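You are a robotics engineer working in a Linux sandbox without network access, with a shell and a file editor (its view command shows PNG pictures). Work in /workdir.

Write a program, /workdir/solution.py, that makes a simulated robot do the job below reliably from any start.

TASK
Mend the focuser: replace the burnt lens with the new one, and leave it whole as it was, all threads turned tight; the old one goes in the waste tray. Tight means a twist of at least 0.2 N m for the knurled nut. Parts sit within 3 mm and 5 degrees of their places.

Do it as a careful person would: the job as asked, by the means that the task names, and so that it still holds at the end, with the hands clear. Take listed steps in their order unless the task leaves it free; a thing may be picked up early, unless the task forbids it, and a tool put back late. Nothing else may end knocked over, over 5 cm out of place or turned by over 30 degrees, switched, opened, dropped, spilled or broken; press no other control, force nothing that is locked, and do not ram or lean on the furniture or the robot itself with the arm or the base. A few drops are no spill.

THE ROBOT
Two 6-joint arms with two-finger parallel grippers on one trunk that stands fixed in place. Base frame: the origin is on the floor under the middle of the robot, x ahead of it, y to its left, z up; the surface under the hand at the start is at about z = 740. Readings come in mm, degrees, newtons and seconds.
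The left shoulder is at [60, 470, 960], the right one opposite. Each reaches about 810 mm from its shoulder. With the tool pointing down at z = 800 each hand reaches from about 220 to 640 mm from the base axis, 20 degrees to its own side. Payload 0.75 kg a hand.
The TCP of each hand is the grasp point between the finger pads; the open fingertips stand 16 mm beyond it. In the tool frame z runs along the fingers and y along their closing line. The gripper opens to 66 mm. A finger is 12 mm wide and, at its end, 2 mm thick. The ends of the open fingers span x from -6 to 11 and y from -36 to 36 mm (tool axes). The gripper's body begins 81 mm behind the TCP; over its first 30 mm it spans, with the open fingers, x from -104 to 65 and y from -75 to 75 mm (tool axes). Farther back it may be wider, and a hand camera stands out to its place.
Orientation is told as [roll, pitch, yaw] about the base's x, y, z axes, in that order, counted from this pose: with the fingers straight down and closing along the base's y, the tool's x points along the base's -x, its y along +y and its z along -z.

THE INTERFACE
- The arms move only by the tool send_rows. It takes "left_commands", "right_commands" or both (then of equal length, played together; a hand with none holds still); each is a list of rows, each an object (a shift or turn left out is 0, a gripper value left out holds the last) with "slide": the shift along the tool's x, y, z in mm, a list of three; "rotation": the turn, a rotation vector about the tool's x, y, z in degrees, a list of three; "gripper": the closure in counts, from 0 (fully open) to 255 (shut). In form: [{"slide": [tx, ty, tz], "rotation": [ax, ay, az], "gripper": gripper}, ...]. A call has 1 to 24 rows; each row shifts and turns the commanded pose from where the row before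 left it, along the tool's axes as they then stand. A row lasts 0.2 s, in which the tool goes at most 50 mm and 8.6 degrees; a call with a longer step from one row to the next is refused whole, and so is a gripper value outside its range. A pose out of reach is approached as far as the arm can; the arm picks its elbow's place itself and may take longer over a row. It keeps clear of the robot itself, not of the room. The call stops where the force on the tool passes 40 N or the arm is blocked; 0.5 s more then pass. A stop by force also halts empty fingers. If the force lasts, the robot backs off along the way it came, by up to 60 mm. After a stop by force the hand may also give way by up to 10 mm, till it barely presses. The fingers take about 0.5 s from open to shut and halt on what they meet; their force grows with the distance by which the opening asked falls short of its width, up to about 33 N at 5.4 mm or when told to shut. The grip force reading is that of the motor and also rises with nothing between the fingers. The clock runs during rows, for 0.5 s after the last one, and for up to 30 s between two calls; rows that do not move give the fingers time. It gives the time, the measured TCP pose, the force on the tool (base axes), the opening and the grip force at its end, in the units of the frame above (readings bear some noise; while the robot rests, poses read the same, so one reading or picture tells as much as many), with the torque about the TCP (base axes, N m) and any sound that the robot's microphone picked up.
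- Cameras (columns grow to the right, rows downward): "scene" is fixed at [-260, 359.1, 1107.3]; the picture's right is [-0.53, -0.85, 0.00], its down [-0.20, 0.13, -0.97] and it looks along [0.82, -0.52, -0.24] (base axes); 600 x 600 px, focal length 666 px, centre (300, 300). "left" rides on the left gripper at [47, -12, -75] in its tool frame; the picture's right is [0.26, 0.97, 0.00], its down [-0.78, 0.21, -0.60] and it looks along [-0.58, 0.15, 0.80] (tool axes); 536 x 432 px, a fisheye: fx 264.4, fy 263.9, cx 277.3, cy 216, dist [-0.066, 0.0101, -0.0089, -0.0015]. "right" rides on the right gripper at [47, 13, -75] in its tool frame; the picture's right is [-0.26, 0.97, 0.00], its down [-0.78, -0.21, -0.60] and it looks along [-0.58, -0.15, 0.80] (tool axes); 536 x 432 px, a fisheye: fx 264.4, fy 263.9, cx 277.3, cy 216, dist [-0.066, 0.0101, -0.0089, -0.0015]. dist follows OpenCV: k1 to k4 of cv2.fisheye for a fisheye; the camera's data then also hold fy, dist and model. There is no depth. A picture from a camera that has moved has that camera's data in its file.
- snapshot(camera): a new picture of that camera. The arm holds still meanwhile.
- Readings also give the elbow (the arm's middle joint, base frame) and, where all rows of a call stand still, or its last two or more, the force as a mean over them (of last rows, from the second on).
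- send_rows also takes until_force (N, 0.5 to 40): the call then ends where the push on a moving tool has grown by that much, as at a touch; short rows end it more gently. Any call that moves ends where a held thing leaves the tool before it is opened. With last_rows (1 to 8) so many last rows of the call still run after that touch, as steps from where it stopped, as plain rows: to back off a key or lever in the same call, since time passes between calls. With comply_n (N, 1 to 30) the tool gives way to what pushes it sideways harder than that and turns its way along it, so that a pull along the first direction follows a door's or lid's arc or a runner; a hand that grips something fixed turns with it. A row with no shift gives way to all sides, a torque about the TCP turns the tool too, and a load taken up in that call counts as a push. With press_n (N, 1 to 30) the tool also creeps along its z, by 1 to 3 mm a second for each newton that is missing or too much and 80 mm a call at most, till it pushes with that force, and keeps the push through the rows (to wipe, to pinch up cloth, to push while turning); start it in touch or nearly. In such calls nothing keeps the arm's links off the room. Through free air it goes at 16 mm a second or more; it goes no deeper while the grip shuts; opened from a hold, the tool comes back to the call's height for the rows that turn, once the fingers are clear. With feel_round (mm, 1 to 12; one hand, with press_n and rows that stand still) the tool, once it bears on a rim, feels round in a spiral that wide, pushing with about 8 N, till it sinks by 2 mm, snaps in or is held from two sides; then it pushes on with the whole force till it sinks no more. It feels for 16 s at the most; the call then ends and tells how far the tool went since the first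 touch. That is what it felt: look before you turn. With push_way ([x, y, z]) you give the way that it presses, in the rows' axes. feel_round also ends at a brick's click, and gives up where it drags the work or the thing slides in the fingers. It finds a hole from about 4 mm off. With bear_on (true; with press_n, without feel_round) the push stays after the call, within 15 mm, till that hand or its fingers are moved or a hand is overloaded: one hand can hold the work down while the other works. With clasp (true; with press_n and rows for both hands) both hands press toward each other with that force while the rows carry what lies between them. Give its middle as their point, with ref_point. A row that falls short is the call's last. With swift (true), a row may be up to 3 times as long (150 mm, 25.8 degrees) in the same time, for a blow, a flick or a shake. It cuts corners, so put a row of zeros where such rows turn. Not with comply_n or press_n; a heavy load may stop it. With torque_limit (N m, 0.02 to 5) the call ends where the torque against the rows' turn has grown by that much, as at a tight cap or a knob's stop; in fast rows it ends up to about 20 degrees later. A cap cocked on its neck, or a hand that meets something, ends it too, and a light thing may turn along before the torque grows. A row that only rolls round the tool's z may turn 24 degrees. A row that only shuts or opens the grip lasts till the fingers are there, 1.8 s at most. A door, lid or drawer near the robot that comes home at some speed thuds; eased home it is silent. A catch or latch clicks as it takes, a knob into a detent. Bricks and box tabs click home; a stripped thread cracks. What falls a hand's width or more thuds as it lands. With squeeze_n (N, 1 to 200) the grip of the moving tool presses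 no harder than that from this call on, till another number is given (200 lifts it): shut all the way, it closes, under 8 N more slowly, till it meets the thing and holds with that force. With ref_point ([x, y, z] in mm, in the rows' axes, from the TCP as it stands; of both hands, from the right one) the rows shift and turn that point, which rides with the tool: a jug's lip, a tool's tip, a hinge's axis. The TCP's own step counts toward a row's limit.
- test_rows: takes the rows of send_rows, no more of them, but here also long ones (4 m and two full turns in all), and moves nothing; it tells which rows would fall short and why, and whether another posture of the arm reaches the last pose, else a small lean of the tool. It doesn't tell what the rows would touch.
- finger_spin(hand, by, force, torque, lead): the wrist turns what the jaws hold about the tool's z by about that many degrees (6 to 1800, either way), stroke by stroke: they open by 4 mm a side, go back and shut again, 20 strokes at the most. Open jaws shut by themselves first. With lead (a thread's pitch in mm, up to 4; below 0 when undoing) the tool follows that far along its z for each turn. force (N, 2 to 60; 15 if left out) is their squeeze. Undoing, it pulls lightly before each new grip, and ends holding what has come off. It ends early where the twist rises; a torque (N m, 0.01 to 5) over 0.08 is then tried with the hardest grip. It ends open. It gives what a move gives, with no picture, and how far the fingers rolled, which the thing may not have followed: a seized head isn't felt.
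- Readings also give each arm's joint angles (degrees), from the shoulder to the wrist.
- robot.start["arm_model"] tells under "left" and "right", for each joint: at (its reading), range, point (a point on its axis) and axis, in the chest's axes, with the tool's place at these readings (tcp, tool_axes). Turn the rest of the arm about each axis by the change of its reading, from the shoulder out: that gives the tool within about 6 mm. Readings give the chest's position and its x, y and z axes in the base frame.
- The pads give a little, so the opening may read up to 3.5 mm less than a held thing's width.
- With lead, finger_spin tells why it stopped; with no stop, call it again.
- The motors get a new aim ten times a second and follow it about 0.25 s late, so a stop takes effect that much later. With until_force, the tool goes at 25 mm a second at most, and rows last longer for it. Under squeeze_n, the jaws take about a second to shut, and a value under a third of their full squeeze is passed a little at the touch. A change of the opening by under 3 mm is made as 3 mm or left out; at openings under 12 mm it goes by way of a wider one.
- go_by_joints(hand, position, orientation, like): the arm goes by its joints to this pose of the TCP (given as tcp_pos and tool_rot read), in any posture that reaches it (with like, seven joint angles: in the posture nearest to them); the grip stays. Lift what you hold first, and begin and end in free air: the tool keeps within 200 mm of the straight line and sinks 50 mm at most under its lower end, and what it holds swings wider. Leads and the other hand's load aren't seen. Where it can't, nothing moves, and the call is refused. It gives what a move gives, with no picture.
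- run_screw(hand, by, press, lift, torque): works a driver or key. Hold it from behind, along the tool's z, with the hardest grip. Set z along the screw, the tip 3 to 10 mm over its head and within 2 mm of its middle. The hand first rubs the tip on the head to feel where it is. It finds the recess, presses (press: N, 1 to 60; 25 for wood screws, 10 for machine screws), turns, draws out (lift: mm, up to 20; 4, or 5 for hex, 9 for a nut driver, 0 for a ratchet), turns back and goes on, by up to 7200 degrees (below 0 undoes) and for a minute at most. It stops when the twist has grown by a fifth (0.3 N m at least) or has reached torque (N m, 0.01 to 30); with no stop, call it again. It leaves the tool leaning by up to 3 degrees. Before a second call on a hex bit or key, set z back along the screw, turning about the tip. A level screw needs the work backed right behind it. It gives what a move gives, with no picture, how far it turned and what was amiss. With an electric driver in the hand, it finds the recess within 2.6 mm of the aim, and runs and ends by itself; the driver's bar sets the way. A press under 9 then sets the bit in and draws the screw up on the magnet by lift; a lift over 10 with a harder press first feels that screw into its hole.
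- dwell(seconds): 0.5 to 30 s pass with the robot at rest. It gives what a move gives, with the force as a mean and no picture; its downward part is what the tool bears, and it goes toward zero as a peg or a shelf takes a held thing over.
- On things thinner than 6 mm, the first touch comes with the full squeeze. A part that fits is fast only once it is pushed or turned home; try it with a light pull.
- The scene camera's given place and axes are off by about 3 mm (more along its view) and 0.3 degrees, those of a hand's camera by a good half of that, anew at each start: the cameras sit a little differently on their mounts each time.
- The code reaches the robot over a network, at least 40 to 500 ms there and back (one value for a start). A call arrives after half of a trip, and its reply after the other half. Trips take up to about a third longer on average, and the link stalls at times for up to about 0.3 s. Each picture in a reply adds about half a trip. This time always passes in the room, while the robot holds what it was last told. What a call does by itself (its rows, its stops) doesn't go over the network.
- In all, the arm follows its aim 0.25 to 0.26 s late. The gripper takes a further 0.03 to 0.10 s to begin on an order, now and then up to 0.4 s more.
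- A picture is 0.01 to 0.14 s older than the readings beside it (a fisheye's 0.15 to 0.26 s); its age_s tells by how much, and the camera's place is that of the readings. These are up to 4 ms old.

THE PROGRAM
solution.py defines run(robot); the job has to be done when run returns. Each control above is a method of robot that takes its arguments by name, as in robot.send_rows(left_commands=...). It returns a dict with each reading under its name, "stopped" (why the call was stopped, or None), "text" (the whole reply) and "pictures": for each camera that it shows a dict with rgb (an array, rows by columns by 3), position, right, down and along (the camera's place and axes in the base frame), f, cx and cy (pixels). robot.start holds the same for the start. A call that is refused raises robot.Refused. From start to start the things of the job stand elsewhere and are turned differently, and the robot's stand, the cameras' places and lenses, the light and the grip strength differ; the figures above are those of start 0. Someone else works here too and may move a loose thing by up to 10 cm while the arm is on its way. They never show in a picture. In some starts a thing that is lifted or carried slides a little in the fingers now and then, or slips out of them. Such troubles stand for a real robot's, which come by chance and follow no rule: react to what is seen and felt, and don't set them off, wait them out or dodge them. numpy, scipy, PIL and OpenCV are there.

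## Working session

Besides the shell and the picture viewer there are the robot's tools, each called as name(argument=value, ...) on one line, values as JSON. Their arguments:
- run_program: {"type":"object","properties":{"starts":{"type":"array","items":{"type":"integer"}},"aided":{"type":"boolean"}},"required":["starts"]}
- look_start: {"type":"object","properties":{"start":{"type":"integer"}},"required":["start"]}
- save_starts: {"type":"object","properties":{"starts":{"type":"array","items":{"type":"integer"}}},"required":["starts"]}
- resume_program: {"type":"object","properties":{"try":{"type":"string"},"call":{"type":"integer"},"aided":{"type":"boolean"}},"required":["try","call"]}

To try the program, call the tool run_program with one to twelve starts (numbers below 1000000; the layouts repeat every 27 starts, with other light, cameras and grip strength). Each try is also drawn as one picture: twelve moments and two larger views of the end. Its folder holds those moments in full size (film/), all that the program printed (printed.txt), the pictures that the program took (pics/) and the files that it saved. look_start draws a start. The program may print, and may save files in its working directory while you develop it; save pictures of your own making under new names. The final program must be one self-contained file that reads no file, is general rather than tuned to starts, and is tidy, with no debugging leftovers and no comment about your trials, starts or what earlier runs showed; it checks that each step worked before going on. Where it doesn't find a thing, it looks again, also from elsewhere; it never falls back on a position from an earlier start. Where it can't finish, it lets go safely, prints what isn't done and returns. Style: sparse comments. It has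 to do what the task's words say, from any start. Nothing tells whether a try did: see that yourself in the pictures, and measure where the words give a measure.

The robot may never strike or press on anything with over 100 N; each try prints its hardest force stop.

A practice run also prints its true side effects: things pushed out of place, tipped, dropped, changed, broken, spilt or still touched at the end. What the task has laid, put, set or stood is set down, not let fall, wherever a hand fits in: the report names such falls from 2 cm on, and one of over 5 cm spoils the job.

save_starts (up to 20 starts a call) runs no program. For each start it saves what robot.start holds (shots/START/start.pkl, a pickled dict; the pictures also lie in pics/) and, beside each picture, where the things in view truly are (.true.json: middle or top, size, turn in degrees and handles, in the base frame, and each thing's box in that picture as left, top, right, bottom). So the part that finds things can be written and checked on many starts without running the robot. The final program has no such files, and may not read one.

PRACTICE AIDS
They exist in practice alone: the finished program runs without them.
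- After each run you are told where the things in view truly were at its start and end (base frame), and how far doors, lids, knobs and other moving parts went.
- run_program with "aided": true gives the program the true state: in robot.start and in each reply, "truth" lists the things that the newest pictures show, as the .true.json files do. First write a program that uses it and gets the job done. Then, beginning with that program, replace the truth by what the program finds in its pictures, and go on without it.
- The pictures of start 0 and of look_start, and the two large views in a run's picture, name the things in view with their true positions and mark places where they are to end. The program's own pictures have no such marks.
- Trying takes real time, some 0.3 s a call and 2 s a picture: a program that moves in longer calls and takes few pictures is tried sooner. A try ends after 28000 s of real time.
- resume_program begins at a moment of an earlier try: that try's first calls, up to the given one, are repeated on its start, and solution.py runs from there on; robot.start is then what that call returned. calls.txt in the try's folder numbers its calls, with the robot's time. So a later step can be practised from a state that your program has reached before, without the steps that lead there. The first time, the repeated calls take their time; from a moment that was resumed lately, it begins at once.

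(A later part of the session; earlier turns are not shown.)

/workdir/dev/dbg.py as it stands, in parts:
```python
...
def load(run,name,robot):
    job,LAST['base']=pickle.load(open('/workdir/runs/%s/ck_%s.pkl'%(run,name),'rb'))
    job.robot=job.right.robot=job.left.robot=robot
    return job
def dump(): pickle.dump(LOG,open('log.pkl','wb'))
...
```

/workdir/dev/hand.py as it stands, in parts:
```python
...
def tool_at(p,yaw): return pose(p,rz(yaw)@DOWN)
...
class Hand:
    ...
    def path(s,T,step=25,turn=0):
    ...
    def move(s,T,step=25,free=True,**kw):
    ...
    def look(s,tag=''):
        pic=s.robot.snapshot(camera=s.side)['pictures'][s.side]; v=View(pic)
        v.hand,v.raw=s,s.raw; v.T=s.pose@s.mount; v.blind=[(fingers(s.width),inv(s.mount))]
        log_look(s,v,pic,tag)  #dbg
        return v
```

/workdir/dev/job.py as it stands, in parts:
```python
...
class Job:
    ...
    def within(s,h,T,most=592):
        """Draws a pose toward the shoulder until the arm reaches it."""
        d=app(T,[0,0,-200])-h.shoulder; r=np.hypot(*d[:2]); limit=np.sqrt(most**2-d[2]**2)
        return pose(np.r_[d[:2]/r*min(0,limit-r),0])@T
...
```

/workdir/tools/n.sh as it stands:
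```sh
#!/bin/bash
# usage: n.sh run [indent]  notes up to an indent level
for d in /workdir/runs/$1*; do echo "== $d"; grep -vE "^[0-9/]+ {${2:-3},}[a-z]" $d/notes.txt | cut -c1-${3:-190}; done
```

View /workdir/start0/pics/000_scene.png

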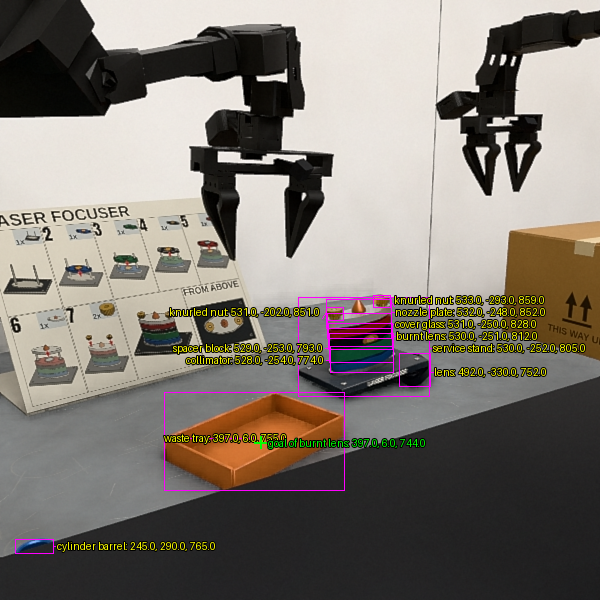

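View /workdir/start0/pics/000_right.png

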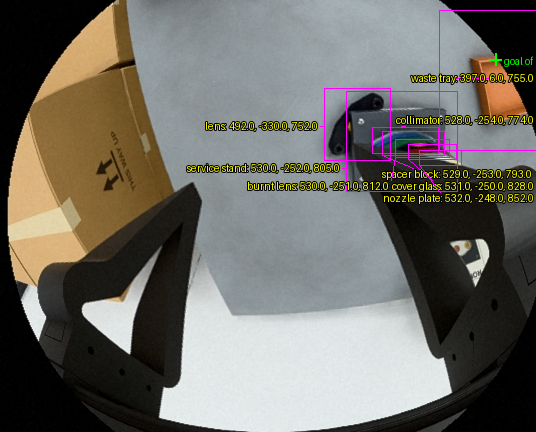

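```bash
cd /workdir; tools/n.sh 021_start4 3 200 | head -150
```

```text
== /workdir/runs/021_start4
10/4 calibrated [-1.26  0.45 -2.71  0.12  0.27] [   0.05  466.63 -153.79  740.  ] [0. 0.] -119.9 7.6
86/13 nut lift 7 [ 1.   1.1 14.8] [-1.2 -0.8 -3.1] 22.9
96/14 put nut -1 [0.81 0.91 0.92] [-3.5 -4.4  7.3]
181/23 nut lift 7 [ 0.   0.3 13.9] [-0.2 -0.4 -3.2] 23.4
191/24 put nut 1 [-1.02 -0.6   1.15] [-11.3  -4.    6.6]
221/27 put white [0.29 0.24 0.47] [-5.  -3.9 14.7]
248/30 put red [-0.56 -0.58  1.29] [-5.8 -5.7 19.7]
280/33 put burnt [ 0.15 -0.41  0.56] [-2.7 -3.5  8.8]
301/37 picked lens [-0.65 -1.01 -1.1 ] 47.3
319/40 slip on lens [-0.38  0.26 -1.73] [ 0.07 -0.1  -0.1 ] sunk 9.0 [ 0.92 -0.04] [-1.2 -1.9  0.2] [ 3.69 -0.23 20.2 ]
332/40 seated lens (array([-1.7 , -0.3 ,  0.97]), array([-0.45,  0.21, -0.01])) [0.4 0.4 5.8]
351/44 picked red [-0.57  0.1   0.51] 47.3
364/47 slip on red [-0.15  0.34 -5.22] [ 0.02 -0.25 -0.41] sunk 10.5 [-0.15  0.94] [1.  1.8 0.6] [ 3.55 -0.19 18.94]
366/47 seated red (array([  0.4 ,  -0.2 , -24.02]), array([-0.18, -0.01, -0.11])) [ 1.2  1.7 15.4]
386/51 picked white [-0.42 -1.24 -0.72] 47.4
404/54 slip on white [-0.59 -0.92 -3.51] [-0.36  0.44 -0.02] sunk 1.4 [1.01 0.38] [-7.3 -4.8  7. ] [ 2.77 -0.2  19.24]
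412/55 slip on white [-0.23  0.   -2.89] [ 0.12  0.05 -0.15] sunk 1.9 [-0.43 -0.1 ] [ 4.5  3.4 14.6] [ 2.73 -0.19 19.38]
421/56 slip on white [-0.06 -0.17 -3.55] [ 0.    0.31 -0.22] sunk 1.8 [-0.06 -1.17] [ 1.7  1.1 13. ] [ 2.67 -0.22 19.31]
431/57 slip on white [ 0.65  1.4  -3.74] [ 0.53 -0.39 -0.09] sunk 0.9 [ 0.15 -0.6 ] [-2.6 -3.   5.9] [ 2.61 -0.19 19.26]
442/58 slip on white [ 0.14  0.59 -3.5 ] [ 0.19  0.11 -0.28] sunk 1.8 [-0.16 -0.31] [ 5.   1.5 13.6] [ 2.62 -0.18 19.23]
453/59 slip on white [-1.46 -0.21 -5.28] [-0.04  0.05  0.19] sunk 0.9 [-1.66 -0.61] [ 4.4  4.1 13. ] [ 2.58 -0.19 19.16]
462/60 slip on white [-0.26  0.28 -4.26] [-0.11  0.28  0.  ] sunk 1.2 [-0.06  0.38] [-7.4 -5.9  4.2] [ 2.51 -0.2  19.15]
473/61 slip on white [-0.65 -1.33 -5.71] [-0.11  0.21 -0.01] sunk 1.2 [-0.15  0.17] [1.7 0.9 5. ] [ 2.49 -0.21 19.12]
487/62 slip on white [-0.82 -0.3  -3.28] [-0.13  0.2   0.07] sunk 10.3 [ 0.68 -0.8 ] [0.1 0.3 0.7] [ 2.42 -0.21 19.14]
490/62 seated white (array([-0.6 , -0.3 , -7.38]), array([ 0.06, -0.27, -0.21])) [-1.   0.8 14. ]
510/65 picked nut -1 [-0.55 -1.69 -0.4 ] 23.0
522/68 slip on nut -1 [ 0.14  0.09 -3.23] [ 0.2  -0.08 -0.03] sunk 7.4 [-0.26  0.39] [ 3.8  3.7 10.2] [ 1.05 -0.54 21.4 ]
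```

```bash
cd /workdir; tools/n.sh 021_start23 3 200 | tail -32; cat runs/021_start4/printed.txt | tail -20
```

```text
== /workdir/runs/021_start23
10/4 calibrated [-1.09  0.78 -1.08  0.01  0.17] [  -0.22  462.49 -229.9   740.  ] [-0.  0.] -74.6 5.4
75/13 nut lift 7 [-0.6 -0.5 12.7] [-1.3 -0.7 -4. ] 23.5
84/14 put nut -1 [-1.21 -0.05 -2.97] [ 0.6 -0.3 13.1]
159/23 nut lift 7 [ 0.6 -0.2 15.1] [-0.1  0.1 -4.6] 23.0
169/24 put nut 1 [-1.43 -0.5   1.38] [-1.6 -0.7 13.2]
191/26    ! ['stopped in row 7 (right hand): the held thing left the tool; the commanded pose is now the measured one']
  File "<frozen runpy>", line 88, in _run_code
  File "solution.py", line 14, in run
    for x in (-1,1): j.do_nut(x)
                     ~~~~~~~~^^^
  File "/workdir/dev/job.py", line 208, in do_nut
    d=h.roll(160,rate=23.5 if seen>2 else 12,torque_limit=.2); turned=h.roll_angle()-start
  File "/workdir/dev/hand.py", line 170, in roll
    return s.send(list(first)+[dict(rotation=[0,0,deg/n])]*n+list(last),**kw)
           ~~~~~~^^^^^^^^^^^^^^^^^^^^^^^^^^^^^^^^^^^^^^^^^^^^^^^^^^^^^^^^^^^^
  File "/workdir/dev/hand.py", line 65, in send
    d=s.read(s.robot.send_rows(**{s.side+'_commands':rows},**kw))
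             ~~~~~~~~~~~~~~~~~^^^^^^^^^^^^^^^^^^^^^^^^^^^^^^^^^^
           ~~~~~~~~~~~~^^
Refused: the rows must be a list of 1 to 24 entries
```

```bash
cd /workdir; cat > solution.py <<'EOF'
import sys;sys.path[:0]=['/workdir/dev','/workdir/tmp']
from job import *
def run(robot):
  try:
    j=Job(robot); LOG.append(('start',robot.start))
    for h,places in ((j.left,((300,60,-35),(400,200,-15),(300,380,0))),(j.right,((540,-360,0),(350,-360,0),(300,-100,30),(470,-120,20)))):
        for x,y,yaw in places:
            h.move(j.within(h,tool_at([x,y,1050],yaw)),step=45,still=2); h.look()
    LOG.append(('scene',robot.snapshot(camera='scene')['pictures']['scene']))
  finally: dump()
EOF
```

```text
(no output)
```

run_program(starts=[27,28,29,30,31,32,33,34,35], aided=true)

```text
start 27: the program ran to its end; ended at 17 s after 15 calls; force stops 0; side effects: none; picture: runs/029_start27/film.png
truly, at the start (base frame, mm): service stand middle [530.0, -252.0, 805.0], turned -89.0 degrees; collimator middle [528.0, -254.0, 774.0], turned -89.0 degrees; spacer block middle [529.0, -253.0, 793.0], turned -89.0 degrees; lens middle [492.0, -330.0, 752.0], turned -43.0 degrees; cover glass middle [531.0, -250.0, 828.0], turned -89.0 degrees; nozzle plate middle [532.0, -248.0, 852.0], turned -89.0 degrees; knurled nut middle [532.0, -202.0, 851.0], turned -89.0 degrees; knurled nut middle [533.0, -293.0, 859.0], turned -89.0 degrees; burnt lens middle [530.0, -251.0, 812.0], turned -89.0 degrees; waste tray top [397.0, 6.0, 744.0], turned 107.0 degrees; waste tray middle [397.0, 6.0, 755.0], turned 107.0 degrees; cylinder barrel middle [245.0, 290.0, 765.0], turned -81.0 degrees
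truly, at the end (base frame, mm): service stand middle [530.0, -252.0, 805.0], turned -89.0 degrees; collimator middle [528.0, -254.0, 774.0], turned -89.0 degrees; spacer block middle [529.0, -253.0, 793.0], turned -89.0 degrees; lens middle [492.0, -330.0, 752.0], turned -43.0 degrees; cover glass middle [531.0, -250.0, 828.0], turned -89.0 degrees; nozzle plate middle [532.0, -248.0, 852.0], turned -89.0 degrees; knurled nut middle [532.0, -202.0, 851.0], turned -89.0 degrees; knurled nut middle [533.0, -293.0, 859.0], turned -89.0 degrees; burnt lens middle [530.0, -251.0, 812.0], turned -89.0 degrees; waste tray top [397.0, 6.0, 744.0], turned 107.0 degrees; cylinder barrel middle [245.0, 290.0, 765.0], turned -81.0 degrees; waste tray middle [397.0, 6.0, 755.0], turned 107.0 degrees; leaflet middle [776.0, 34.0, 873.0], turned -81.0 degrees

start 28: the program ran to its end; ended at 16 s after 15 calls; force stops 0; side effects: none; picture: runs/029_start28/film.png
truly, at the start (base frame, mm): service stand middle [525.0, -254.0, 807.0], turned -55.0 degrees; collimator middle [529.0, -253.0, 776.0], turned -55.0 degrees; spacer block middle [526.0, -253.0, 795.0], turned -55.0 degrees; lens middle [585.0, -302.0, 748.0], turned -68.0 degrees; cover glass middle [522.0, -254.0, 830.0], turned -55.0 degrees; nozzle plate middle [519.0, -255.0, 853.0], turned -55.0 degrees; knurled nut middle [492.0, -217.0, 854.0], turned -55.0 degrees; knurled nut middle [544.0, -293.0, 859.0], turned -55.0 degrees; burnt lens middle [524.0, -254.0, 814.0], turned -55.0 degrees; waste tray top [410.0, -64.0, 744.0], turned -178.0 degrees; waste tray middle [410.0, -64.0, 755.0], turned -178.0 degrees; cylinder barrel middle [245.0, 240.0, 765.0], turned -81.0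 degrees
truly, at the end (base frame, mm): service stand middle [525.0, -254.0, 807.0], turned -55.0 degrees; collimator middle [529.0, -253.0, 776.0], turned -55.0 degrees; spacer block middle [526.0, -253.0, 795.0], turned -55.0 degrees; lens middle [585.0, -302.0, 748.0], turned -68.0 degrees; cover glass middle [522.0, -254.0, 830.0], turned -55.0 degrees; nozzle plate middle [519.0, -255.0, 853.0], turned -55.0 degrees; knurled nut middle [492.0, -217.0, 854.0], turned -55.0 degrees; knurled nut middle [544.0, -293.0, 859.0], turned -55.0 degrees; burnt lens middle [524.0, -254.0, 814.0], turned -55.0 degrees; waste tray top [410.0, -64.0, 744.0], turned -178.0 degrees; waste tray middle [410.0, -64.0, 755.0], turned -178.0 degrees; cylinder barrel middle [245.0, 240.0, 765.0], turned -81.0 degrees; leaflet middle [771.0, -39.0, 873.0], turned -87.0 degrees

start 29: the program ran to its end; ended at 15 s after 15 calls; force stops 0; side effects: none; picture: runs/029_start29/film.png
truly, at the start (base frame, mm): service stand middle [457.0, -66.0, 797.0], turned -54.0 degrees; collimator middle [457.0, -66.0, 766.0], turned -54.0 degrees; spacer block middle [457.0, -66.0, 785.0], turned -54.0 degrees; lens middle [644.0, -437.0, 748.0], turned -85.0 degrees; cover glass middle [457.0, -66.0, 820.0], turned -54.0 degrees; nozzle plate middle [457.0, -66.0, 843.0], turned -54.0 degrees; knurled nut middle [430.0, -29.0, 847.0], turned -54.0 degrees; knurled nut middle [484.0, -103.0, 847.0], turned -54.0 degrees; burnt lens middle [457.0, -66.0, 804.0], turned -54.0 degrees; waste tray top [560.0, 180.0, 744.0], turned -90.0 degrees; cylinder barrel middle [295.0, 240.0, 765.0], turned -81.0 degrees; waste tray middle [560.0, 180.0, 755.0], turned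 -90.0 degrees
truly, at the end (base frame, mm): service stand middle [457.0, -66.0, 797.0], turned -54.0 degrees; collimator middle [457.0, -66.0, 766.0], turned -54.0 degrees; spacer block middle [457.0, -66.0, 785.0], turned -54.0 degrees; lens middle [644.0, -437.0, 748.0], turned -85.0 degrees; cover glass middle [457.0, -66.0, 820.0], turned -54.0 degrees; nozzle plate middle [457.0, -66.0, 843.0], turned -54.0 degrees; knurled nut middle [430.0, -29.0, 847.0], turned -54.0 degrees; knurled nut middle [484.0, -103.0, 847.0], turned -54.0 degrees; burnt lens middle [457.0, -66.0, 804.0], turned -54.0 degrees; waste tray top [560.0, 180.0, 744.0], turned -90.0 degrees; cylinder barrel middle [295.0, 240.0, 765.0], turned -81.0 degrees; waste tray middle [560.0, 180.0, 755.0], turned -90.0 degrees

start 30: the program ran to its end; ended at 16 s after 15 calls; force stops 0; side effects: none; picture: runs/029_start30/film.png
truly, at the start (base frame, mm): service stand middle [493.0, -136.0, 804.0], turned -16.0 degrees; collimator middle [491.0, -141.0, 773.0], turned -16.0 degrees; spacer block middle [492.0, -138.0, 792.0], turned -16.0 degrees; lens middle [515.0, -236.0, 748.0], turned -59.0 degrees; cover glass middle [493.0, -133.0, 827.0], turned -16.0 degrees; nozzle plate middle [494.0, -130.0, 850.0], turned -16.0 degrees; knurled nut middle [450.0, -116.0, 854.0], turned -16.0 degrees; knurled nut middle [539.0, -142.0, 854.0], turned -16.0 degrees; burnt lens middle [493.0, -135.0, 811.0], turned -16.0 degrees; waste tray top [572.0, 118.0, 744.0], turned -39.0 degrees; waste tray middle [572.0, 118.0, 755.0], turned -39.0 degrees; cylinder barrel middle [295.0, 390.0, 765.0], turned -81.0 degrees
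truly, at the end (base frame, mm): service stand middle [493.0, -136.0, 804.0], turned -16.0 degrees; collimator middle [491.0, -141.0, 773.0], turned -16.0 degrees; spacer block middle [492.0, -138.0, 792.0], turned -16.0 degrees; lens middle [515.0, -236.0, 748.0], turned -59.0 degrees; cover glass middle [493.0, -133.0, 827.0], turned -16.0 degrees; nozzle plate middle [494.0, -130.0, 850.0], turned -16.0 degrees; knurled nut middle [450.0, -116.0, 854.0], turned -16.0 degrees; knurled nut middle [539.0, -142.0, 854.0], turned -16.0 degrees; burnt lens middle [493.0, -135.0, 811.0], turned -16.0 degrees; cylinder barrel middle [295.0, 390.0, 765.0], turned -81.0 degrees; waste tray middle [572.0, 118.0, 755.0], turned -39.0 degrees

start 31: the program ran to its end; ended at 15 s after 15 calls; force stops 0; side effects: none; picture: runs/029_start31/film.png
truly, at the start (base frame, mm): service stand middle [468.0, -157.0, 797.0], turned -120.0 degrees; collimator middle [468.0, -157.0, 766.0], turned -120.0 degrees; spacer block middle [468.0, -157.0, 785.0], turned -120.0 degrees; lens middle [438.0, -326.0, 748.0], turned -88.0 degrees; cover glass middle [468.0, -157.0, 820.0], turned -120.0 degrees; nozzle plate middle [468.0, -157.0, 843.0], turned -120.0 degrees; knurled nut middle [491.0, -117.0, 847.0], turned -120.0 degrees; knurled nut middle [445.0, -197.0, 847.0], turned -120.0 degrees; burnt lens middle [468.0, -157.0, 804.0], turned -120.0 degrees; waste tray top [510.0, 180.0, 744.0], turned -90.0 degrees; cylinder barrel middle [245.0, 240.0, 765.0], turned -81.0 degrees; waste tray middle [510.0, 180.0, 755.0], turned -90.0 degrees
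truly, at the end (base frame, mm): service stand middle [468.0, -157.0, 797.0], turned -120.0 degrees; collimator middle [468.0, -157.0, 766.0], turned -120.0 degrees; spacer block middle [468.0, -157.0, 785.0], turned -120.0 degrees; lens middle [438.0, -326.0, 748.0], turned -88.0 degrees; cover glass middle [468.0, -157.0, 820.0], turned -120.0 degrees; nozzle plate middle [468.0, -157.0, 843.0], turned -120.0 degrees; knurled nut middle [491.0, -117.0, 847.0], turned -120.0 degrees; knurled nut middle [445.0, -197.0, 847.0], turned -120.0 degrees; burnt lens middle [468.0, -157.0, 804.0], turned -120.0 degrees; waste tray top [510.0, 180.0, 744.0], turned -90.0 degrees; cylinder barrel middle [245.0, 240.0, 765.0], turned -81.0 degrees; leaflet middle [766.0, -104.0, 873.0], turned -73.0 degrees; waste tray middle [510.0, 180.0, 755.0], turned -90.0 degrees

start 32: the program ran to its end; ended at 19 s after 15 calls; force stops 0; side effects: none; picture: runs/029_start32/film.png
truly, at the start (base frame, mm): service stand middle [545.0, -122.0, 801.0], turned -77.0 degrees; collimator middle [544.0, -123.0, 770.0], turned -77.0 degrees; spacer block middle [545.0, -123.0, 789.0], turned -77.0 degrees; lens middle [519.0, -185.0, 756.0], turned -114.0 degrees; cover glass middle [546.0, -121.0, 824.0], turned -77.0 degrees; nozzle plate middle [547.0, -120.0, 848.0], turned -77.0 degrees; knurled nut middle [536.0, -76.0, 850.0], turned -77.0 degrees; knurled nut middle [557.0, -165.0, 852.0], turned -77.0 degrees; burnt lens middle [545.0, -122.0, 808.0], turned -77.0 degrees; waste tray top [560.0, 330.0, 744.0], turned -90.0 degrees; cylinder barrel middle [295.0, 390.0, 765.0], turned -81.0 degrees; waste tray middle [560.0, 330.0, 755.0],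 turned -90.0 degrees
truly, at the end (base frame, mm): service stand middle [545.0, -122.0, 801.0], turned -77.0 degrees; collimator middle [544.0, -123.0, 770.0], turned -77.0 degrees; spacer block middle [545.0, -123.0, 789.0], turned -77.0 degrees; lens middle [519.0, -185.0, 756.0], turned -114.0 degrees; cover glass middle [546.0, -121.0, 824.0], turned -77.0 degrees; nozzle plate middle [547.0, -120.0, 848.0], turned -77.0 degrees; knurled nut middle [536.0, -76.0, 850.0], turned -77.0 degrees; knurled nut middle [557.0, -165.0, 852.0], turned -77.0 degrees; burnt lens middle [545.0, -122.0, 808.0], turned -77.0 degrees; waste tray top [560.0, 330.0, 744.0], turned -90.0 degrees; cylinder barrel middle [295.0, 390.0, 765.0], turned -81.0 degrees; waste tray middle [560.0, 330.0, 755.0], turned -90.0 degrees; leaflet middle [811.0, 2.0, 873.0], turned -72.0 degrees

start 33: the program ran to its end; ended at 18 s after 15 calls; force stops 0; side effects: none; picture: runs/029_start33/film.png
truly, at the start (base frame, mm): service stand middle [529.0, -147.0, 797.0], turned -133.0 degrees; collimator middle [529.0, -147.0, 766.0], turned -133.0 degrees; spacer block middle [529.0, -147.0, 785.0], turned -133.0 degrees; lens middle [514.0, -348.0, 748.0], turned -88.0 degrees; cover glass middle [529.0, -147.0, 820.0], turned -133.0 degrees; nozzle plate middle [529.0, -147.0, 843.0], turned -133.0 degrees; knurled nut middle [561.0, -114.0, 847.0], turned -133.0 degrees; knurled nut middle [498.0, -181.0, 847.0], turned -133.0 degrees; burnt lens middle [529.0, -147.0, 804.0], turned -133.0 degrees; waste tray top [510.0, 180.0, 744.0], turned -90.0 degrees; cylinder barrel middle [245.0, 240.0, 765.0], turned -81.0 degrees; waste tray middle [510.0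, 180.0, 755.0], turned -90.0 degrees
truly, at the end (base frame, mm): service stand middle [529.0, -147.0, 797.0], turned -133.0 degrees; collimator middle [529.0, -147.0, 766.0], turned -133.0 degrees; spacer block middle [529.0, -147.0, 785.0], turned -133.0 degrees; lens middle [514.0, -348.0, 748.0], turned -88.0 degrees; cover glass middle [529.0, -147.0, 820.0], turned -133.0 degrees; nozzle plate middle [529.0, -147.0, 843.0], turned -133.0 degrees; knurled nut middle [561.0, -114.0, 847.0], turned -133.0 degrees; knurled nut middle [498.0, -181.0, 847.0], turned -133.0 degrees; burnt lens middle [529.0, -147.0, 804.0], turned -133.0 degrees; waste tray top [510.0, 180.0, 744.0], turned -90.0 degrees; cylinder barrel middle [245.0, 240.0, 765.0], turned -81.0 degrees; leaflet middle [770.0, -168.0, 873.0], turned -88.0 degrees; waste tray middle [510.0, 180.0, 755.0], turned -90.0 degrees

start 34: the program ran to its end; ended at 18 s after 15 calls; force stops 0; side effects: none; picture: runs/029_start34/film.png
truly, at the start (base frame, mm): service stand middle [484.0, -212.0, 797.0], turned -39.0 degrees; collimator middle [484.0, -212.0, 766.0], turned -39.0 degrees; spacer block middle [484.0, -212.0, 785.0], turned -39.0 degrees; lens middle [623.0, -284.0, 748.0], turned -72.0 degrees; cover glass middle [484.0, -212.0, 820.0], turned -39.0 degrees; nozzle plate middle [484.0, -212.0, 843.0], turned -39.0 degrees; knurled nut middle [448.0, -183.0, 847.0], turned -39.0 degrees; knurled nut middle [520.0, -241.0, 847.0], turned -39.0 degrees; burnt lens middle [484.0, -212.0, 804.0], turned -39.0 degrees; waste tray top [510.0, 180.0, 744.0], turned -90.0 degrees; cylinder barrel middle [245.0, 240.0, 765.0], turned -81.0 degrees; waste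 tray middle [510.0, 180.0, 755.0], turned -90.0 degrees
truly, at the end (base frame, mm): service stand middle [484.0, -212.0, 797.0], turned -39.0 degrees; collimator middle [484.0, -212.0, 766.0], turned -39.0 degrees; spacer block middle [484.0, -212.0, 785.0], turned -39.0 degrees; lens middle [623.0, -284.0, 748.0], turned -72.0 degrees; cover glass middle [484.0, -212.0, 820.0], turned -39.0 degrees; nozzle plate middle [484.0, -212.0, 843.0], turned -39.0 degrees; knurled nut middle [448.0, -183.0, 847.0], turned -39.0 degrees; knurled nut middle [520.0, -241.0, 847.0], turned -39.0 degrees; burnt lens middle [484.0, -212.0, 804.0], turned -39.0 degrees; waste tray top [510.0, 180.0, 744.0], turned -90.0 degrees; cylinder barrel middle [245.0, 240.0, 765.0], turned -81.0 degrees; waste tray middle [510.0, 180.0, 755.0], turned -90.0 degrees; leaflet middle [838.0, -130.0, 873.0], turned -93.0 degrees

start 35: the program ran to its end; ended at 17 s after 15 calls; force stops 0; side effects: none; picture: runs/029_start35/film.png
truly, at the start (base frame, mm): service stand middle [465.0, 53.0, 797.0], turned -66.0 degrees; collimator middle [465.0, 53.0, 766.0], turned -66.0 degrees; spacer block middle [465.0, 53.0, 785.0], turned -66.0 degrees; lens middle [649.0, -141.0, 748.0], turned -68.0 degrees; cover glass middle [464.0, 53.0, 820.0], turned -66.0 degrees; nozzle plate middle [464.0, 53.0, 843.0], turned -66.0 degrees; knurled nut middle [446.0, 95.0, 847.0], turned -66.0 degrees; knurled nut middle [483.0, 11.0, 847.0], turned -66.0 degrees; burnt lens middle [465.0, 53.0, 804.0], turned -66.0 degrees; waste tray top [510.0, 280.0, 744.0], turned -90.0 degrees; cylinder barrel middle [245.0, 340.0, 765.0], turned -81.0 degrees; waste tray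 middle [510.0, 280.0, 755.0], turned -90.0 degrees
truly, at the end (base frame, mm): service stand middle [465.0, 53.0, 797.0], turned -66.0 degrees; collimator middle [465.0, 53.0, 766.0], turned -66.0 degrees; spacer block middle [465.0, 53.0, 785.0], turned -66.0 degrees; lens middle [649.0, -141.0, 748.0], turned -68.0 degrees; cover glass middle [464.0, 53.0, 820.0], turned -66.0 degrees; nozzle plate middle [464.0, 53.0, 843.0], turned -66.0 degrees; knurled nut middle [446.0, 95.0, 847.0], turned -66.0 degrees; knurled nut middle [483.0, 11.0, 847.0], turned -66.0 degrees; burnt lens middle [465.0, 53.0, 804.0], turned -66.0 degrees; waste tray top [510.0, 280.0, 744.0], turned -90.0 degrees; cylinder barrel middle [245.0, 340.0, 765.0], turned -81.0 degrees; waste tray middle [510.0, 280.0, 755.0], turned -90.0 degrees
```

run_program(starts=[36,37,38,40,42,43,44,45,48,51,52,53])

```text
start 36: the program ran to its end; ended at 19 s after 15 calls; force stops 0; side effects: none; picture: runs/030_start36/film.png
truly, at the start (base frame, mm): service stand middle [465.0, -44.0, 797.0], turned -138.0 degrees; collimator middle [465.0, -44.0, 766.0], turned -138.0 degrees; spacer block middle [465.0, -44.0, 785.0], turned -138.0 degrees; lens middle [383.0, -101.0, 751.0], turned -96.0 degrees; cover glass middle [466.0, -44.0, 820.0], turned -138.0 degrees; nozzle plate middle [466.0, -44.0, 844.0], turned -138.0 degrees; knurled nut middle [500.0, -13.0, 847.0], turned -138.0 degrees; knurled nut middle [432.0, -75.0, 848.0], turned -138.0 degrees; burnt lens middle [466.0, -44.0, 804.0], turned -138.0 degrees; waste tray top [501.0, 202.0, 744.0], turned -20.0 degrees; waste tray middle [501.0, 202.0, 755.0], turned -20.0 degrees; cylinder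 barrel middle [245.0, 490.0, 765.0], turned -81.0 degrees
truly, at the end (base frame, mm): service stand middle [465.0, -44.0, 797.0], turned -138.0 degrees; collimator middle [465.0, -44.0, 766.0], turned -138.0 degrees; spacer block middle [465.0, -44.0, 785.0], turned -138.0 degrees; lens middle [383.0, -101.0, 751.0], turned -96.0 degrees; cover glass middle [466.0, -44.0, 820.0], turned -138.0 degrees; nozzle plate middle [466.0, -44.0, 844.0], turned -138.0 degrees; knurled nut middle [500.0, -13.0, 847.0], turned -138.0 degrees; knurled nut middle [432.0, -75.0, 848.0], turned -138.0 degrees; burnt lens middle [466.0, -44.0, 804.0], turned -138.0 degrees; waste tray top [501.0, 202.0, 744.0], turned -20.0 degrees; cylinder barrel middle [245.0, 490.0, 765.0], turned -81.0 degrees; waste tray middle [501.0, 202.0, 755.0], turned -20.0 degrees

start 37: the program ran to its end; ended at 19 s after 15 calls; force stops 0; side effects: none; picture: runs/030_start37/film.png
truly, at the start (base frame, mm): service stand middle [486.0, -268.0, 797.0], turned -153.0 degrees; collimator middle [486.0, -268.0, 766.0], turned -153.0 degrees; spacer block middle [486.0, -268.0, 785.0], turned -153.0 degrees; lens middle [376.0, -443.0, 748.0], turned 44.0 degrees; cover glass middle [486.0, -268.0, 820.0], turned -153.0 degrees; nozzle plate middle [486.0, -268.0, 843.0], turned -153.0 degrees; knurled nut middle [527.0, -247.0, 847.0], turned -153.0 degrees; knurled nut middle [445.0, -289.0, 847.0], turned -153.0 degrees; burnt lens middle [486.0, -268.0, 804.0], turned -153.0 degrees; waste tray top [510.0, 130.0, 744.0], turned -90.0 degrees; cylinder barrel middle [245.0, 190.0, 765.0], turned -81.0 degrees; waste tray middle [510.0, 130.0, 755.0], turned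 -90.0 degrees
truly, at the end (base frame, mm): service stand middle [486.0, -268.0, 797.0], turned -153.0 degrees; collimator middle [486.0, -268.0, 766.0], turned -153.0 degrees; spacer block middle [486.0, -268.0, 785.0], turned -153.0 degrees; lens middle [376.0, -443.0, 748.0], turned 44.0 degrees; cover glass middle [486.0, -268.0, 820.0], turned -153.0 degrees; nozzle plate middle [486.0, -268.0, 843.0], turned -153.0 degrees; knurled nut middle [527.0, -247.0, 847.0], turned -153.0 degrees; knurled nut middle [445.0, -289.0, 847.0], turned -153.0 degrees; burnt lens middle [486.0, -268.0, 804.0], turned -153.0 degrees; waste tray top [510.0, 130.0, 744.0], turned -90.0 degrees; leaflet middle [707.0, -231.0, 873.0], turned -92.0 degrees; cylinder barrel middle [245.0, 190.0, 765.0], turned -81.0 degrees; waste tray middle [510.0, 130.0, 755.0], turned -90.0 degrees

start 38: the program ran to its end; ended at 23 s after 15 calls; force stops 0; side effects: none; picture: runs/030_start38/film.png
truly, at the start (base frame, mm): service stand middle [496.0, -114.0, 797.0], turned -27.0 degrees; collimator middle [496.0, -114.0, 766.0], turned -27.0 degrees; spacer block middle [496.0, -114.0, 785.0], turned -27.0 degrees; lens middle [686.0, -358.0, 748.0], turned -69.0 degrees; cover glass middle [496.0, -114.0, 820.0], turned -27.0 degrees; nozzle plate middle [496.0, -114.0, 843.0], turned -27.0 degrees; knurled nut middle [456.0, -93.0, 847.0], turned -27.0 degrees; knurled nut middle [537.0, -135.0, 847.0], turned -27.0 degrees; burnt lens middle [496.0, -114.0, 804.0], turned -27.0 degrees; waste tray top [560.0, 180.0, 744.0], turned -90.0 degrees; cylinder barrel middle [295.0, 240.0, 765.0], turned -81.0 degrees; waste tray middle [560.0, 180.0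, 755.0], turned -90.0 degrees
truly, at the end (base frame, mm): service stand middle [496.0, -114.0, 797.0], turned -27.0 degrees; collimator middle [496.0, -114.0, 766.0], turned -27.0 degrees; spacer block middle [496.0, -114.0, 785.0], turned -27.0 degrees; lens middle [686.0, -358.0, 748.0], turned -69.0 degrees; cover glass middle [496.0, -114.0, 820.0], turned -27.0 degrees; nozzle plate middle [496.0, -114.0, 843.0], turned -27.0 degrees; knurled nut middle [456.0, -93.0, 847.0], turned -27.0 degrees; knurled nut middle [537.0, -135.0, 847.0], turned -27.0 degrees; burnt lens middle [496.0, -114.0, 804.0], turned -27.0 degrees; waste tray top [560.0, 180.0, 744.0], turned -90.0 degrees; cylinder barrel middle [295.0, 240.0, 765.0], turned -81.0 degrees; waste tray middle [560.0, 180.0, 755.0], turned -90.0 degrees

start 40: the program ran to its end; ended at 18 s after 15 calls; force stops 0; side effects: none; picture: runs/030_start40/film.png
truly, at the start (base frame, mm): service stand middle [505.0, -114.0, 797.0], turned -111.0 degrees; collimator middle [505.0, -113.0, 766.0], turned -111.0 degrees; spacer block middle [505.0, -113.0, 785.0], turned -111.0 degrees; lens middle [391.0, -155.0, 748.0], turned -79.0 degrees; cover glass middle [505.0, -113.0, 820.0], turned -111.0 degrees; nozzle plate middle [505.0, -113.0, 843.0], turned -111.0 degrees; knurled nut middle [522.0, -71.0, 847.0], turned -111.0 degrees; knurled nut middle [489.0, -157.0, 847.0], turned -111.0 degrees; burnt lens middle [505.0, -113.0, 804.0], turned -111.0 degrees; waste tray top [455.0, 162.0, 744.0], turned -80.0 degrees; waste tray middle [455.0, 162.0, 755.0], turned -80.0 degrees; cylinder barrel middle [245.0, 390.0, 765.0], turned -81.0 degrees
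truly, at the end (base frame, mm): service stand middle [505.0, -114.0, 797.0], turned -111.0 degrees; collimator middle [505.0, -113.0, 766.0], turned -111.0 degrees; spacer block middle [505.0, -113.0, 785.0], turned -111.0 degrees; lens middle [391.0, -155.0, 748.0], turned -79.0 degrees; cover glass middle [505.0, -113.0, 820.0], turned -111.0 degrees; nozzle plate middle [505.0, -113.0, 843.0], turned -111.0 degrees; knurled nut middle [522.0, -71.0, 847.0], turned -111.0 degrees; knurled nut middle [489.0, -157.0, 847.0], turned -111.0 degrees; burnt lens middle [505.0, -113.0, 804.0], turned -111.0 degrees; waste tray top [455.0, 162.0, 744.0], turned -80.0 degrees; cylinder barrel middle [245.0, 390.0, 765.0], turned -81.0 degrees; waste tray middle [455.0, 162.0, 755.0], turned -80.0 degrees; leaflet middle [808.0, 21.0, 873.0], turned -86.0 degrees

start 42: the program ran to its end; ended at 17 s after 15 calls; force stops 0; side effects: none; picture: runs/030_start42/film.png
truly, at the start (base frame, mm): service stand middle [496.0, -287.0, 797.0], turned -86.0 degrees; collimator middle [497.0, -287.0, 766.0], turned -86.0 degrees; spacer block middle [496.0, -287.0, 785.0], turned -86.0 degrees; lens middle [566.0, -350.0, 751.0], turned -75.0 degrees; cover glass middle [496.0, -287.0, 820.0], turned -86.0 degrees; nozzle plate middle [496.0, -287.0, 844.0], turned -86.0 degrees; knurled nut middle [492.0, -241.0, 847.0], turned -86.0 degrees; knurled nut middle [499.0, -333.0, 847.0], turned -86.0 degrees; burnt lens middle [496.0, -287.0, 804.0], turned -86.0 degrees; waste tray top [569.0, 13.0, 744.0], turned -95.0 degrees; cylinder barrel middle [345.0, 240.0, 765.0], turned -81.0 degrees; waste tray middle [569.0, 13.0, 755.0], turned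 -95.0 degrees
truly, at the end (base frame, mm): service stand middle [496.0, -287.0, 797.0], turned -86.0 degrees; collimator middle [497.0, -287.0, 766.0], turned -86.0 degrees; spacer block middle [496.0, -287.0, 785.0], turned -86.0 degrees; lens middle [566.0, -350.0, 751.0], turned -75.0 degrees; cover glass middle [496.0, -287.0, 820.0], turned -86.0 degrees; nozzle plate middle [496.0, -287.0, 844.0], turned -86.0 degrees; knurled nut middle [492.0, -241.0, 847.0], turned -86.0 degrees; knurled nut middle [499.0, -333.0, 847.0], turned -86.0 degrees; burnt lens middle [496.0, -287.0, 804.0], turned -86.0 degrees; waste tray top [569.0, 13.0, 744.0], turned -95.0 degrees; cylinder barrel middle [345.0, 240.0, 765.0], turned -81.0 degrees; waste tray middle [569.0, 13.0, 755.0], turned -95.0 degrees; leaflet middle [842.0, -161.0, 873.0], turned -71.0 degrees

start 43: the program ran to its end; ended at 17 s after 15 calls; force stops 0; side effects: none; picture: runs/030_start43/film.png
truly, at the start (base frame, mm): service stand middle [427.0, -105.0, 797.0], turned -12.0 degrees; collimator middle [427.0, -105.0, 766.0], turned -12.0 degrees; spacer block middle [427.0, -105.0, 785.0], turned -12.0 degrees; lens middle [522.0, -95.0, 749.0], turned -58.0 degrees; cover glass middle [427.0, -105.0, 820.0], turned -12.0 degrees; nozzle plate middle [427.0, -105.0, 843.0], turned -12.0 degrees; knurled nut middle [382.0, -96.0, 847.0], turned -12.0 degrees; knurled nut middle [472.0, -114.0, 847.0], turned -12.0 degrees; burnt lens middle [427.0, -105.0, 804.0], turned -12.0 degrees; waste tray top [521.0, 115.0, 744.0], turned 125.0 degrees; waste tray middle [521.0, 115.0, 755.0], turned 125.0 degrees; cylinder barrel middle [245.0, 390.0, 765.0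], turned -81.0 degrees
truly, at the end (base frame, mm): service stand middle [427.0, -105.0, 797.0], turned -12.0 degrees; collimator middle [427.0, -105.0, 766.0], turned -12.0 degrees; spacer block middle [427.0, -105.0, 785.0], turned -12.0 degrees; lens middle [522.0, -95.0, 749.0], turned -58.0 degrees; cover glass middle [427.0, -105.0, 820.0], turned -12.0 degrees; nozzle plate middle [427.0, -105.0, 843.0], turned -12.0 degrees; knurled nut middle [382.0, -96.0, 847.0], turned -12.0 degrees; knurled nut middle [472.0, -115.0, 847.0], turned -12.0 degrees; burnt lens middle [427.0, -105.0, 804.0], turned -12.0 degrees; waste tray top [521.0, 115.0, 744.0], turned 125.0 degrees; cylinder barrel middle [245.0, 390.0, 765.0], turned -81.0 degrees; waste tray middle [521.0, 115.0, 755.0], turned 125.0 degrees; leaflet middle [794.0, -49.0, 873.0], turned -88.0 degrees

start 44: the program ran to its end; ended at 18 s after 15 calls; force stops 0; side effects: none; picture: runs/030_start44/film.png
truly, at the start (base frame, mm): service stand middle [517.0, -183.0, 797.0], turned -23.0 degrees; collimator middle [517.0, -183.0, 766.0], turned -23.0 degrees; spacer block middle [517.0, -183.0, 785.0], turned -23.0 degrees; lens middle [607.0, -190.0, 750.0], turned -68.0 degrees; cover glass middle [516.0, -183.0, 820.0], turned -23.0 degrees; nozzle plate middle [516.0, -183.0, 844.0], turned -23.0 degrees; knurled nut middle [474.0, -165.0, 847.0], turned -23.0 degrees; knurled nut middle [559.0, -201.0, 847.0], turned -23.0 degrees; burnt lens middle [516.0, -183.0, 804.0], turned -23.0 degrees; waste tray top [510.0, 180.0, 744.0], turned -90.0 degrees; cylinder barrel middle [245.0, 240.0, 765.0], turned -81.0 degrees; waste tray middle [510.0, 180.0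, 755.0], turned -90.0 degrees
truly, at the end (base frame, mm): service stand middle [517.0, -183.0, 797.0], turned -23.0 degrees; collimator middle [517.0, -183.0, 766.0], turned -23.0 degrees; spacer block middle [517.0, -183.0, 785.0], turned -23.0 degrees; lens middle [607.0, -190.0, 750.0], turned -68.0 degrees; cover glass middle [516.0, -183.0, 820.0], turned -23.0 degrees; nozzle plate middle [516.0, -183.0, 844.0], turned -23.0 degrees; knurled nut middle [474.0, -165.0, 847.0], turned -23.0 degrees; knurled nut middle [559.0, -201.0, 847.0], turned -23.0 degrees; burnt lens middle [516.0, -183.0, 804.0], turned -23.0 degrees; waste tray top [510.0, 180.0, 744.0], turned -90.0 degrees; cylinder barrel middle [245.0, 240.0, 765.0], turned -81.0 degrees; waste tray middle [510.0, 180.0, 755.0], turned -90.0 degrees; leaflet middle [831.0, -128.0, 873.0], turned -84.0 degrees

start 45: the program ran to its end; ended at 16 s after 15 calls; force stops 0; side effects: none; picture: runs/030_start45/film.png
truly, at the start (base frame, mm): service stand middle [413.0, 18.0, 797.0], turned -45.0 degrees; collimator middle [413.0, 18.0, 766.0], turned -45.0 degrees; spacer block middle [413.0, 18.0, 785.0], turned -45.0 degrees; lens middle [606.0, -375.0, 748.0], turned -87.0 degrees; cover glass middle [413.0, 18.0, 820.0], turned -45.0 degrees; nozzle plate middle [413.0, 18.0, 843.0], turned -45.0 degrees; knurled nut middle [380.0, 50.0, 847.0], turned -45.0 degrees; knurled nut middle [446.0, -14.0, 847.0], turned -45.0 degrees; burnt lens middle [413.0, 18.0, 804.0], turned -45.0 degrees; waste tray top [510.0, 280.0, 744.0], turned -90.0 degrees; cylinder barrel middle [245.0, 340.0, 765.0], turned -81.0 degrees; waste tray middle [510.0, 280.0,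 755.0], turned -90.0 degrees; leaflet middle [739.0, 14.0, 873.0], turned -98.0 degrees
truly, at the end (base frame, mm): service stand middle [413.0, 18.0, 797.0], turned -45.0 degrees; collimator middle [413.0, 18.0, 766.0], turned -45.0 degrees; spacer block middle [413.0, 18.0, 785.0], turned -45.0 degrees; lens middle [606.0, -375.0, 748.0], turned -87.0 degrees; cover glass middle [413.0, 18.0, 820.0], turned -45.0 degrees; nozzle plate middle [413.0, 18.0, 843.0], turned -45.0 degrees; knurled nut middle [380.0, 50.0, 847.0], turned -45.0 degrees; knurled nut middle [446.0, -14.0, 847.0], turned -45.0 degrees; burnt lens middle [413.0, 18.0, 804.0], turned -45.0 degrees; waste tray top [510.0, 280.0, 744.0], turned -90.0 degrees; cylinder barrel middle [245.0, 340.0, 765.0], turned -81.0 degrees; waste tray middle [510.0, 280.0, 755.0], turned -90.0 degrees; leaflet middle [739.0, 14.0, 873.0], turned -98.0 degrees

start 48: the program ran to its end; ended at 15 s after 15 calls; force stops 0; side effects: none; picture: runs/030_start48/film.png
truly, at the start (base frame, mm): service stand middle [535.0, -231.0, 800.0], turned -74.0 degrees; collimator middle [534.0, -231.0, 769.0], turned -74.0 degrees; spacer block middle [535.0, -231.0, 788.0], turned -74.0 degrees; lens middle [495.0, -298.0, 754.0], turned -104.0 degrees; cover glass middle [536.0, -230.0, 823.0], turned -74.0 degrees; nozzle plate middle [538.0, -230.0, 846.0], turned -74.0 degrees; knurled nut middle [525.0, -186.0, 850.0], turned -74.0 degrees; knurled nut middle [551.0, -274.0, 850.0], turned -74.0 degrees; burnt lens middle [536.0, -230.0, 807.0], turned -74.0 degrees; waste tray top [505.0, -17.0, 744.0], turned 167.0 degrees; cylinder barrel middle [295.0, 240.0, 765.0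], turned -81.0 degrees; waste tray middle [505.0, -17.0, 755.0], turned 167.0 degrees
truly, at the end (base frame, mm): service stand middle [535.0, -231.0, 800.0], turned -74.0 degrees; collimator middle [534.0, -231.0, 769.0], turned -74.0 degrees; spacer block middle [535.0, -231.0, 788.0], turned -74.0 degrees; lens middle [495.0, -298.0, 754.0], turned -104.0 degrees; cover glass middle [536.0, -230.0, 823.0], turned -74.0 degrees; nozzle plate middle [538.0, -230.0, 846.0], turned -74.0 degrees; knurled nut middle [525.0, -186.0, 850.0], turned -74.0 degrees; knurled nut middle [551.0, -274.0, 850.0], turned -74.0 degrees; burnt lens middle [536.0, -230.0, 807.0], turned -74.0 degrees; waste tray top [505.0, -17.0, 744.0], turned 167.0 degrees; cylinder barrel middle [295.0, 240.0, 765.0], turned -81.0 degrees; waste tray middle [505.0, -17.0, 755.0], turned 167.0 degrees; leaflet middle [770.0, -58.0, 873.0], turned -93.0 degrees

start 51: the program ran to its end; ended at 16 s after 15 calls; force stops 0; side effects: none; picture: runs/030_start51/film.png
truly, at the start (base frame, mm): service stand middle [350.0, 11.0, 797.0], turned -41.0 degrees; collimator middle [350.0, 11.0, 766.0], turned -41.0 degrees; spacer block middle [350.0, 11.0, 785.0], turned -41.0 degrees; lens middle [624.0, -335.0, 748.0], turned -70.0 degrees; cover glass middle [350.0, 11.0, 820.0], turned -41.0 degrees; nozzle plate middle [350.0, 11.0, 843.0], turned -41.0 degrees; knurled nut middle [315.0, 42.0, 847.0], turned -41.0 degrees; knurled nut middle [384.0, -19.0, 847.0], turned -41.0 degrees; burnt lens middle [350.0, 11.0, 804.0], turned -41.0 degrees; waste tray top [510.0, 230.0, 744.0], turned -90.0 degrees; waste tray middle [510.0, 230.0, 755.0], turned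 -90.0 degrees; cylinder barrel middle [245.0, 290.0, 765.0], turned -81.0 degrees
truly, at the end (base frame, mm): service stand middle [350.0, 11.0, 797.0], turned -41.0 degrees; collimator middle [350.0, 11.0, 766.0], turned -41.0 degrees; spacer block middle [350.0, 11.0, 785.0], turned -41.0 degrees; lens middle [624.0, -335.0, 748.0], turned -70.0 degrees; cover glass middle [350.0, 11.0, 820.0], turned -41.0 degrees; nozzle plate middle [350.0, 11.0, 843.0], turned -41.0 degrees; knurled nut middle [315.0, 42.0, 847.0], turned -41.0 degrees; knurled nut middle [384.0, -19.0, 847.0], turned -41.0 degrees; burnt lens middle [350.0, 11.0, 804.0], turned -41.0 degrees; waste tray top [510.0, 230.0, 744.0], turned -90.0 degrees; cylinder barrel middle [245.0, 290.0, 765.0], turned -81.0 degrees; leaflet middle [730.0, -7.0, 873.0], turned -92.0 degrees; waste tray middle [510.0, 230.0, 755.0], turned -90.0 degrees

start 52: the program ran to its end; ended at 18 s after 15 calls; force stops 0; side effects: none; picture: runs/030_start52/film.png
truly, at the start (base frame, mm): service stand middle [408.0, -119.0, 799.0], turned -63.0 degrees; collimator middle [409.0, -118.0, 768.0], turned -63.0 degrees; spacer block middle [408.0, -119.0, 787.0], turned -63.0 degrees; lens middle [470.0, -163.0, 753.0], turned -74.0 degrees; cover glass middle [407.0, -119.0, 822.0], turned -63.0 degrees; nozzle plate middle [406.0, -120.0, 846.0], turned -63.0 degrees; knurled nut middle [385.0, -79.0, 849.0], turned -63.0 degrees; knurled nut middle [427.0, -161.0, 849.0], turned -63.0 degrees; burnt lens middle [407.0, -119.0, 806.0], turned -63.0 degrees; waste tray top [458.0, 160.0, 744.0], turned -59.0 degrees; waste tray middle [458.0, 160.0, 755.0], turned -59.0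 degrees; cylinder barrel middle [245.0, 390.0, 765.0], turned -81.0 degrees
truly, at the end (base frame, mm): service stand middle [408.0, -119.0, 799.0], turned -63.0 degrees; collimator middle [409.0, -118.0, 768.0], turned -63.0 degrees; spacer block middle [408.0, -119.0, 787.0], turned -63.0 degrees; lens middle [470.0, -163.0, 753.0], turned -74.0 degrees; cover glass middle [407.0, -119.0, 822.0], turned -63.0 degrees; nozzle plate middle [406.0, -120.0, 846.0], turned -63.0 degrees; knurled nut middle [385.0, -79.0, 849.0], turned -63.0 degrees; knurled nut middle [427.0, -161.0, 849.0], turned -63.0 degrees; burnt lens middle [407.0, -119.0, 806.0], turned -63.0 degrees; waste tray top [458.0, 160.0, 744.0], turned -59.0 degrees; cylinder barrel middle [245.0, 390.0, 765.0], turned -81.0 degrees; waste tray middle [458.0, 160.0, 755.0], turned -59.0 degrees; leaflet middle [795.0, -28.0, 873.0], turned -87.0 degrees

start 53: the program ran to its end; ended at 16 s after 15 calls; force stops 0; side effects: none; picture: runs/030_start53/film.png
truly, at the start (base frame, mm): service stand middle [373.0, -84.0, 797.0], turned -15.0 degrees; collimator middle [373.0, -84.0, 766.0], turned -15.0 degrees; spacer block middle [373.0, -84.0, 785.0], turned -15.0 degrees; lens middle [499.0, -144.0, 748.0], turned -56.0 degrees; cover glass middle [373.0, -84.0, 820.0], turned -15.0 degrees; nozzle plate middle [373.0, -84.0, 843.0], turned -15.0 degrees; knurled nut middle [329.0, -72.0, 847.0], turned -15.0 degrees; knurled nut middle [418.0, -96.0, 847.0], turned -15.0 degrees; burnt lens middle [373.0, -84.0, 804.0], turned -15.0 degrees; waste tray top [492.0, 181.0, 744.0], turned 40.0 degrees; waste tray middle [492.0, 181.0, 755.0], turned 40.0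 degrees
truly, at the end (base frame, mm): service stand middle [373.0, -84.0, 797.0], turned -15.0 degrees; collimator middle [373.0, -84.0, 766.0], turned -15.0 degrees; spacer block middle [373.0, -84.0, 785.0], turned -15.0 degrees; lens middle [499.0, -144.0, 748.0], turned -56.0 degrees; cover glass middle [373.0, -84.0, 820.0], turned -15.0 degrees; nozzle plate middle [373.0, -84.0, 843.0], turned -15.0 degrees; knurled nut middle [329.0, -72.0, 847.0], turned -15.0 degrees; knurled nut middle [418.0, -96.0, 847.0], turned -15.0 degrees; burnt lens middle [373.0, -84.0, 804.0], turned -15.0 degrees; waste tray top [492.0, 181.0, 744.0], turned 40.0 degrees; cylinder barrel middle [245.0, 390.0, 765.0], turned -81.0 degrees; waste tray middle [492.0, 181.0, 755.0], turned 40.0 degrees
```

```bash
cd /workdir; cat > tools/sheet.py <<'EOF'
import sys;sys.path.insert(0,'/workdir/dev')
from hand import *
rows=[]
for r in sys.argv[1:]:
    L=pickle.load(open('runs/%s/log.pkl'%r,'rb'))
    ims=[l[3]['rgb'] for l in L if l[0]=='look']+[l[1]['rgb'] for l in L if l[0]=='scene']
    ims=[cv2.resize(i[:,:,::-1],(400,322),interpolation=cv2.INTER_AREA) for i in ims]
    rows+=[np.hstack(ims[:4]),np.hstack(ims[4:8])]
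cv2.imwrite('tmp/a.png',np.vstack(rows))
EOF
python3 tools/sheet.py 029_start35 029_start32
```

```text
(no output)
```

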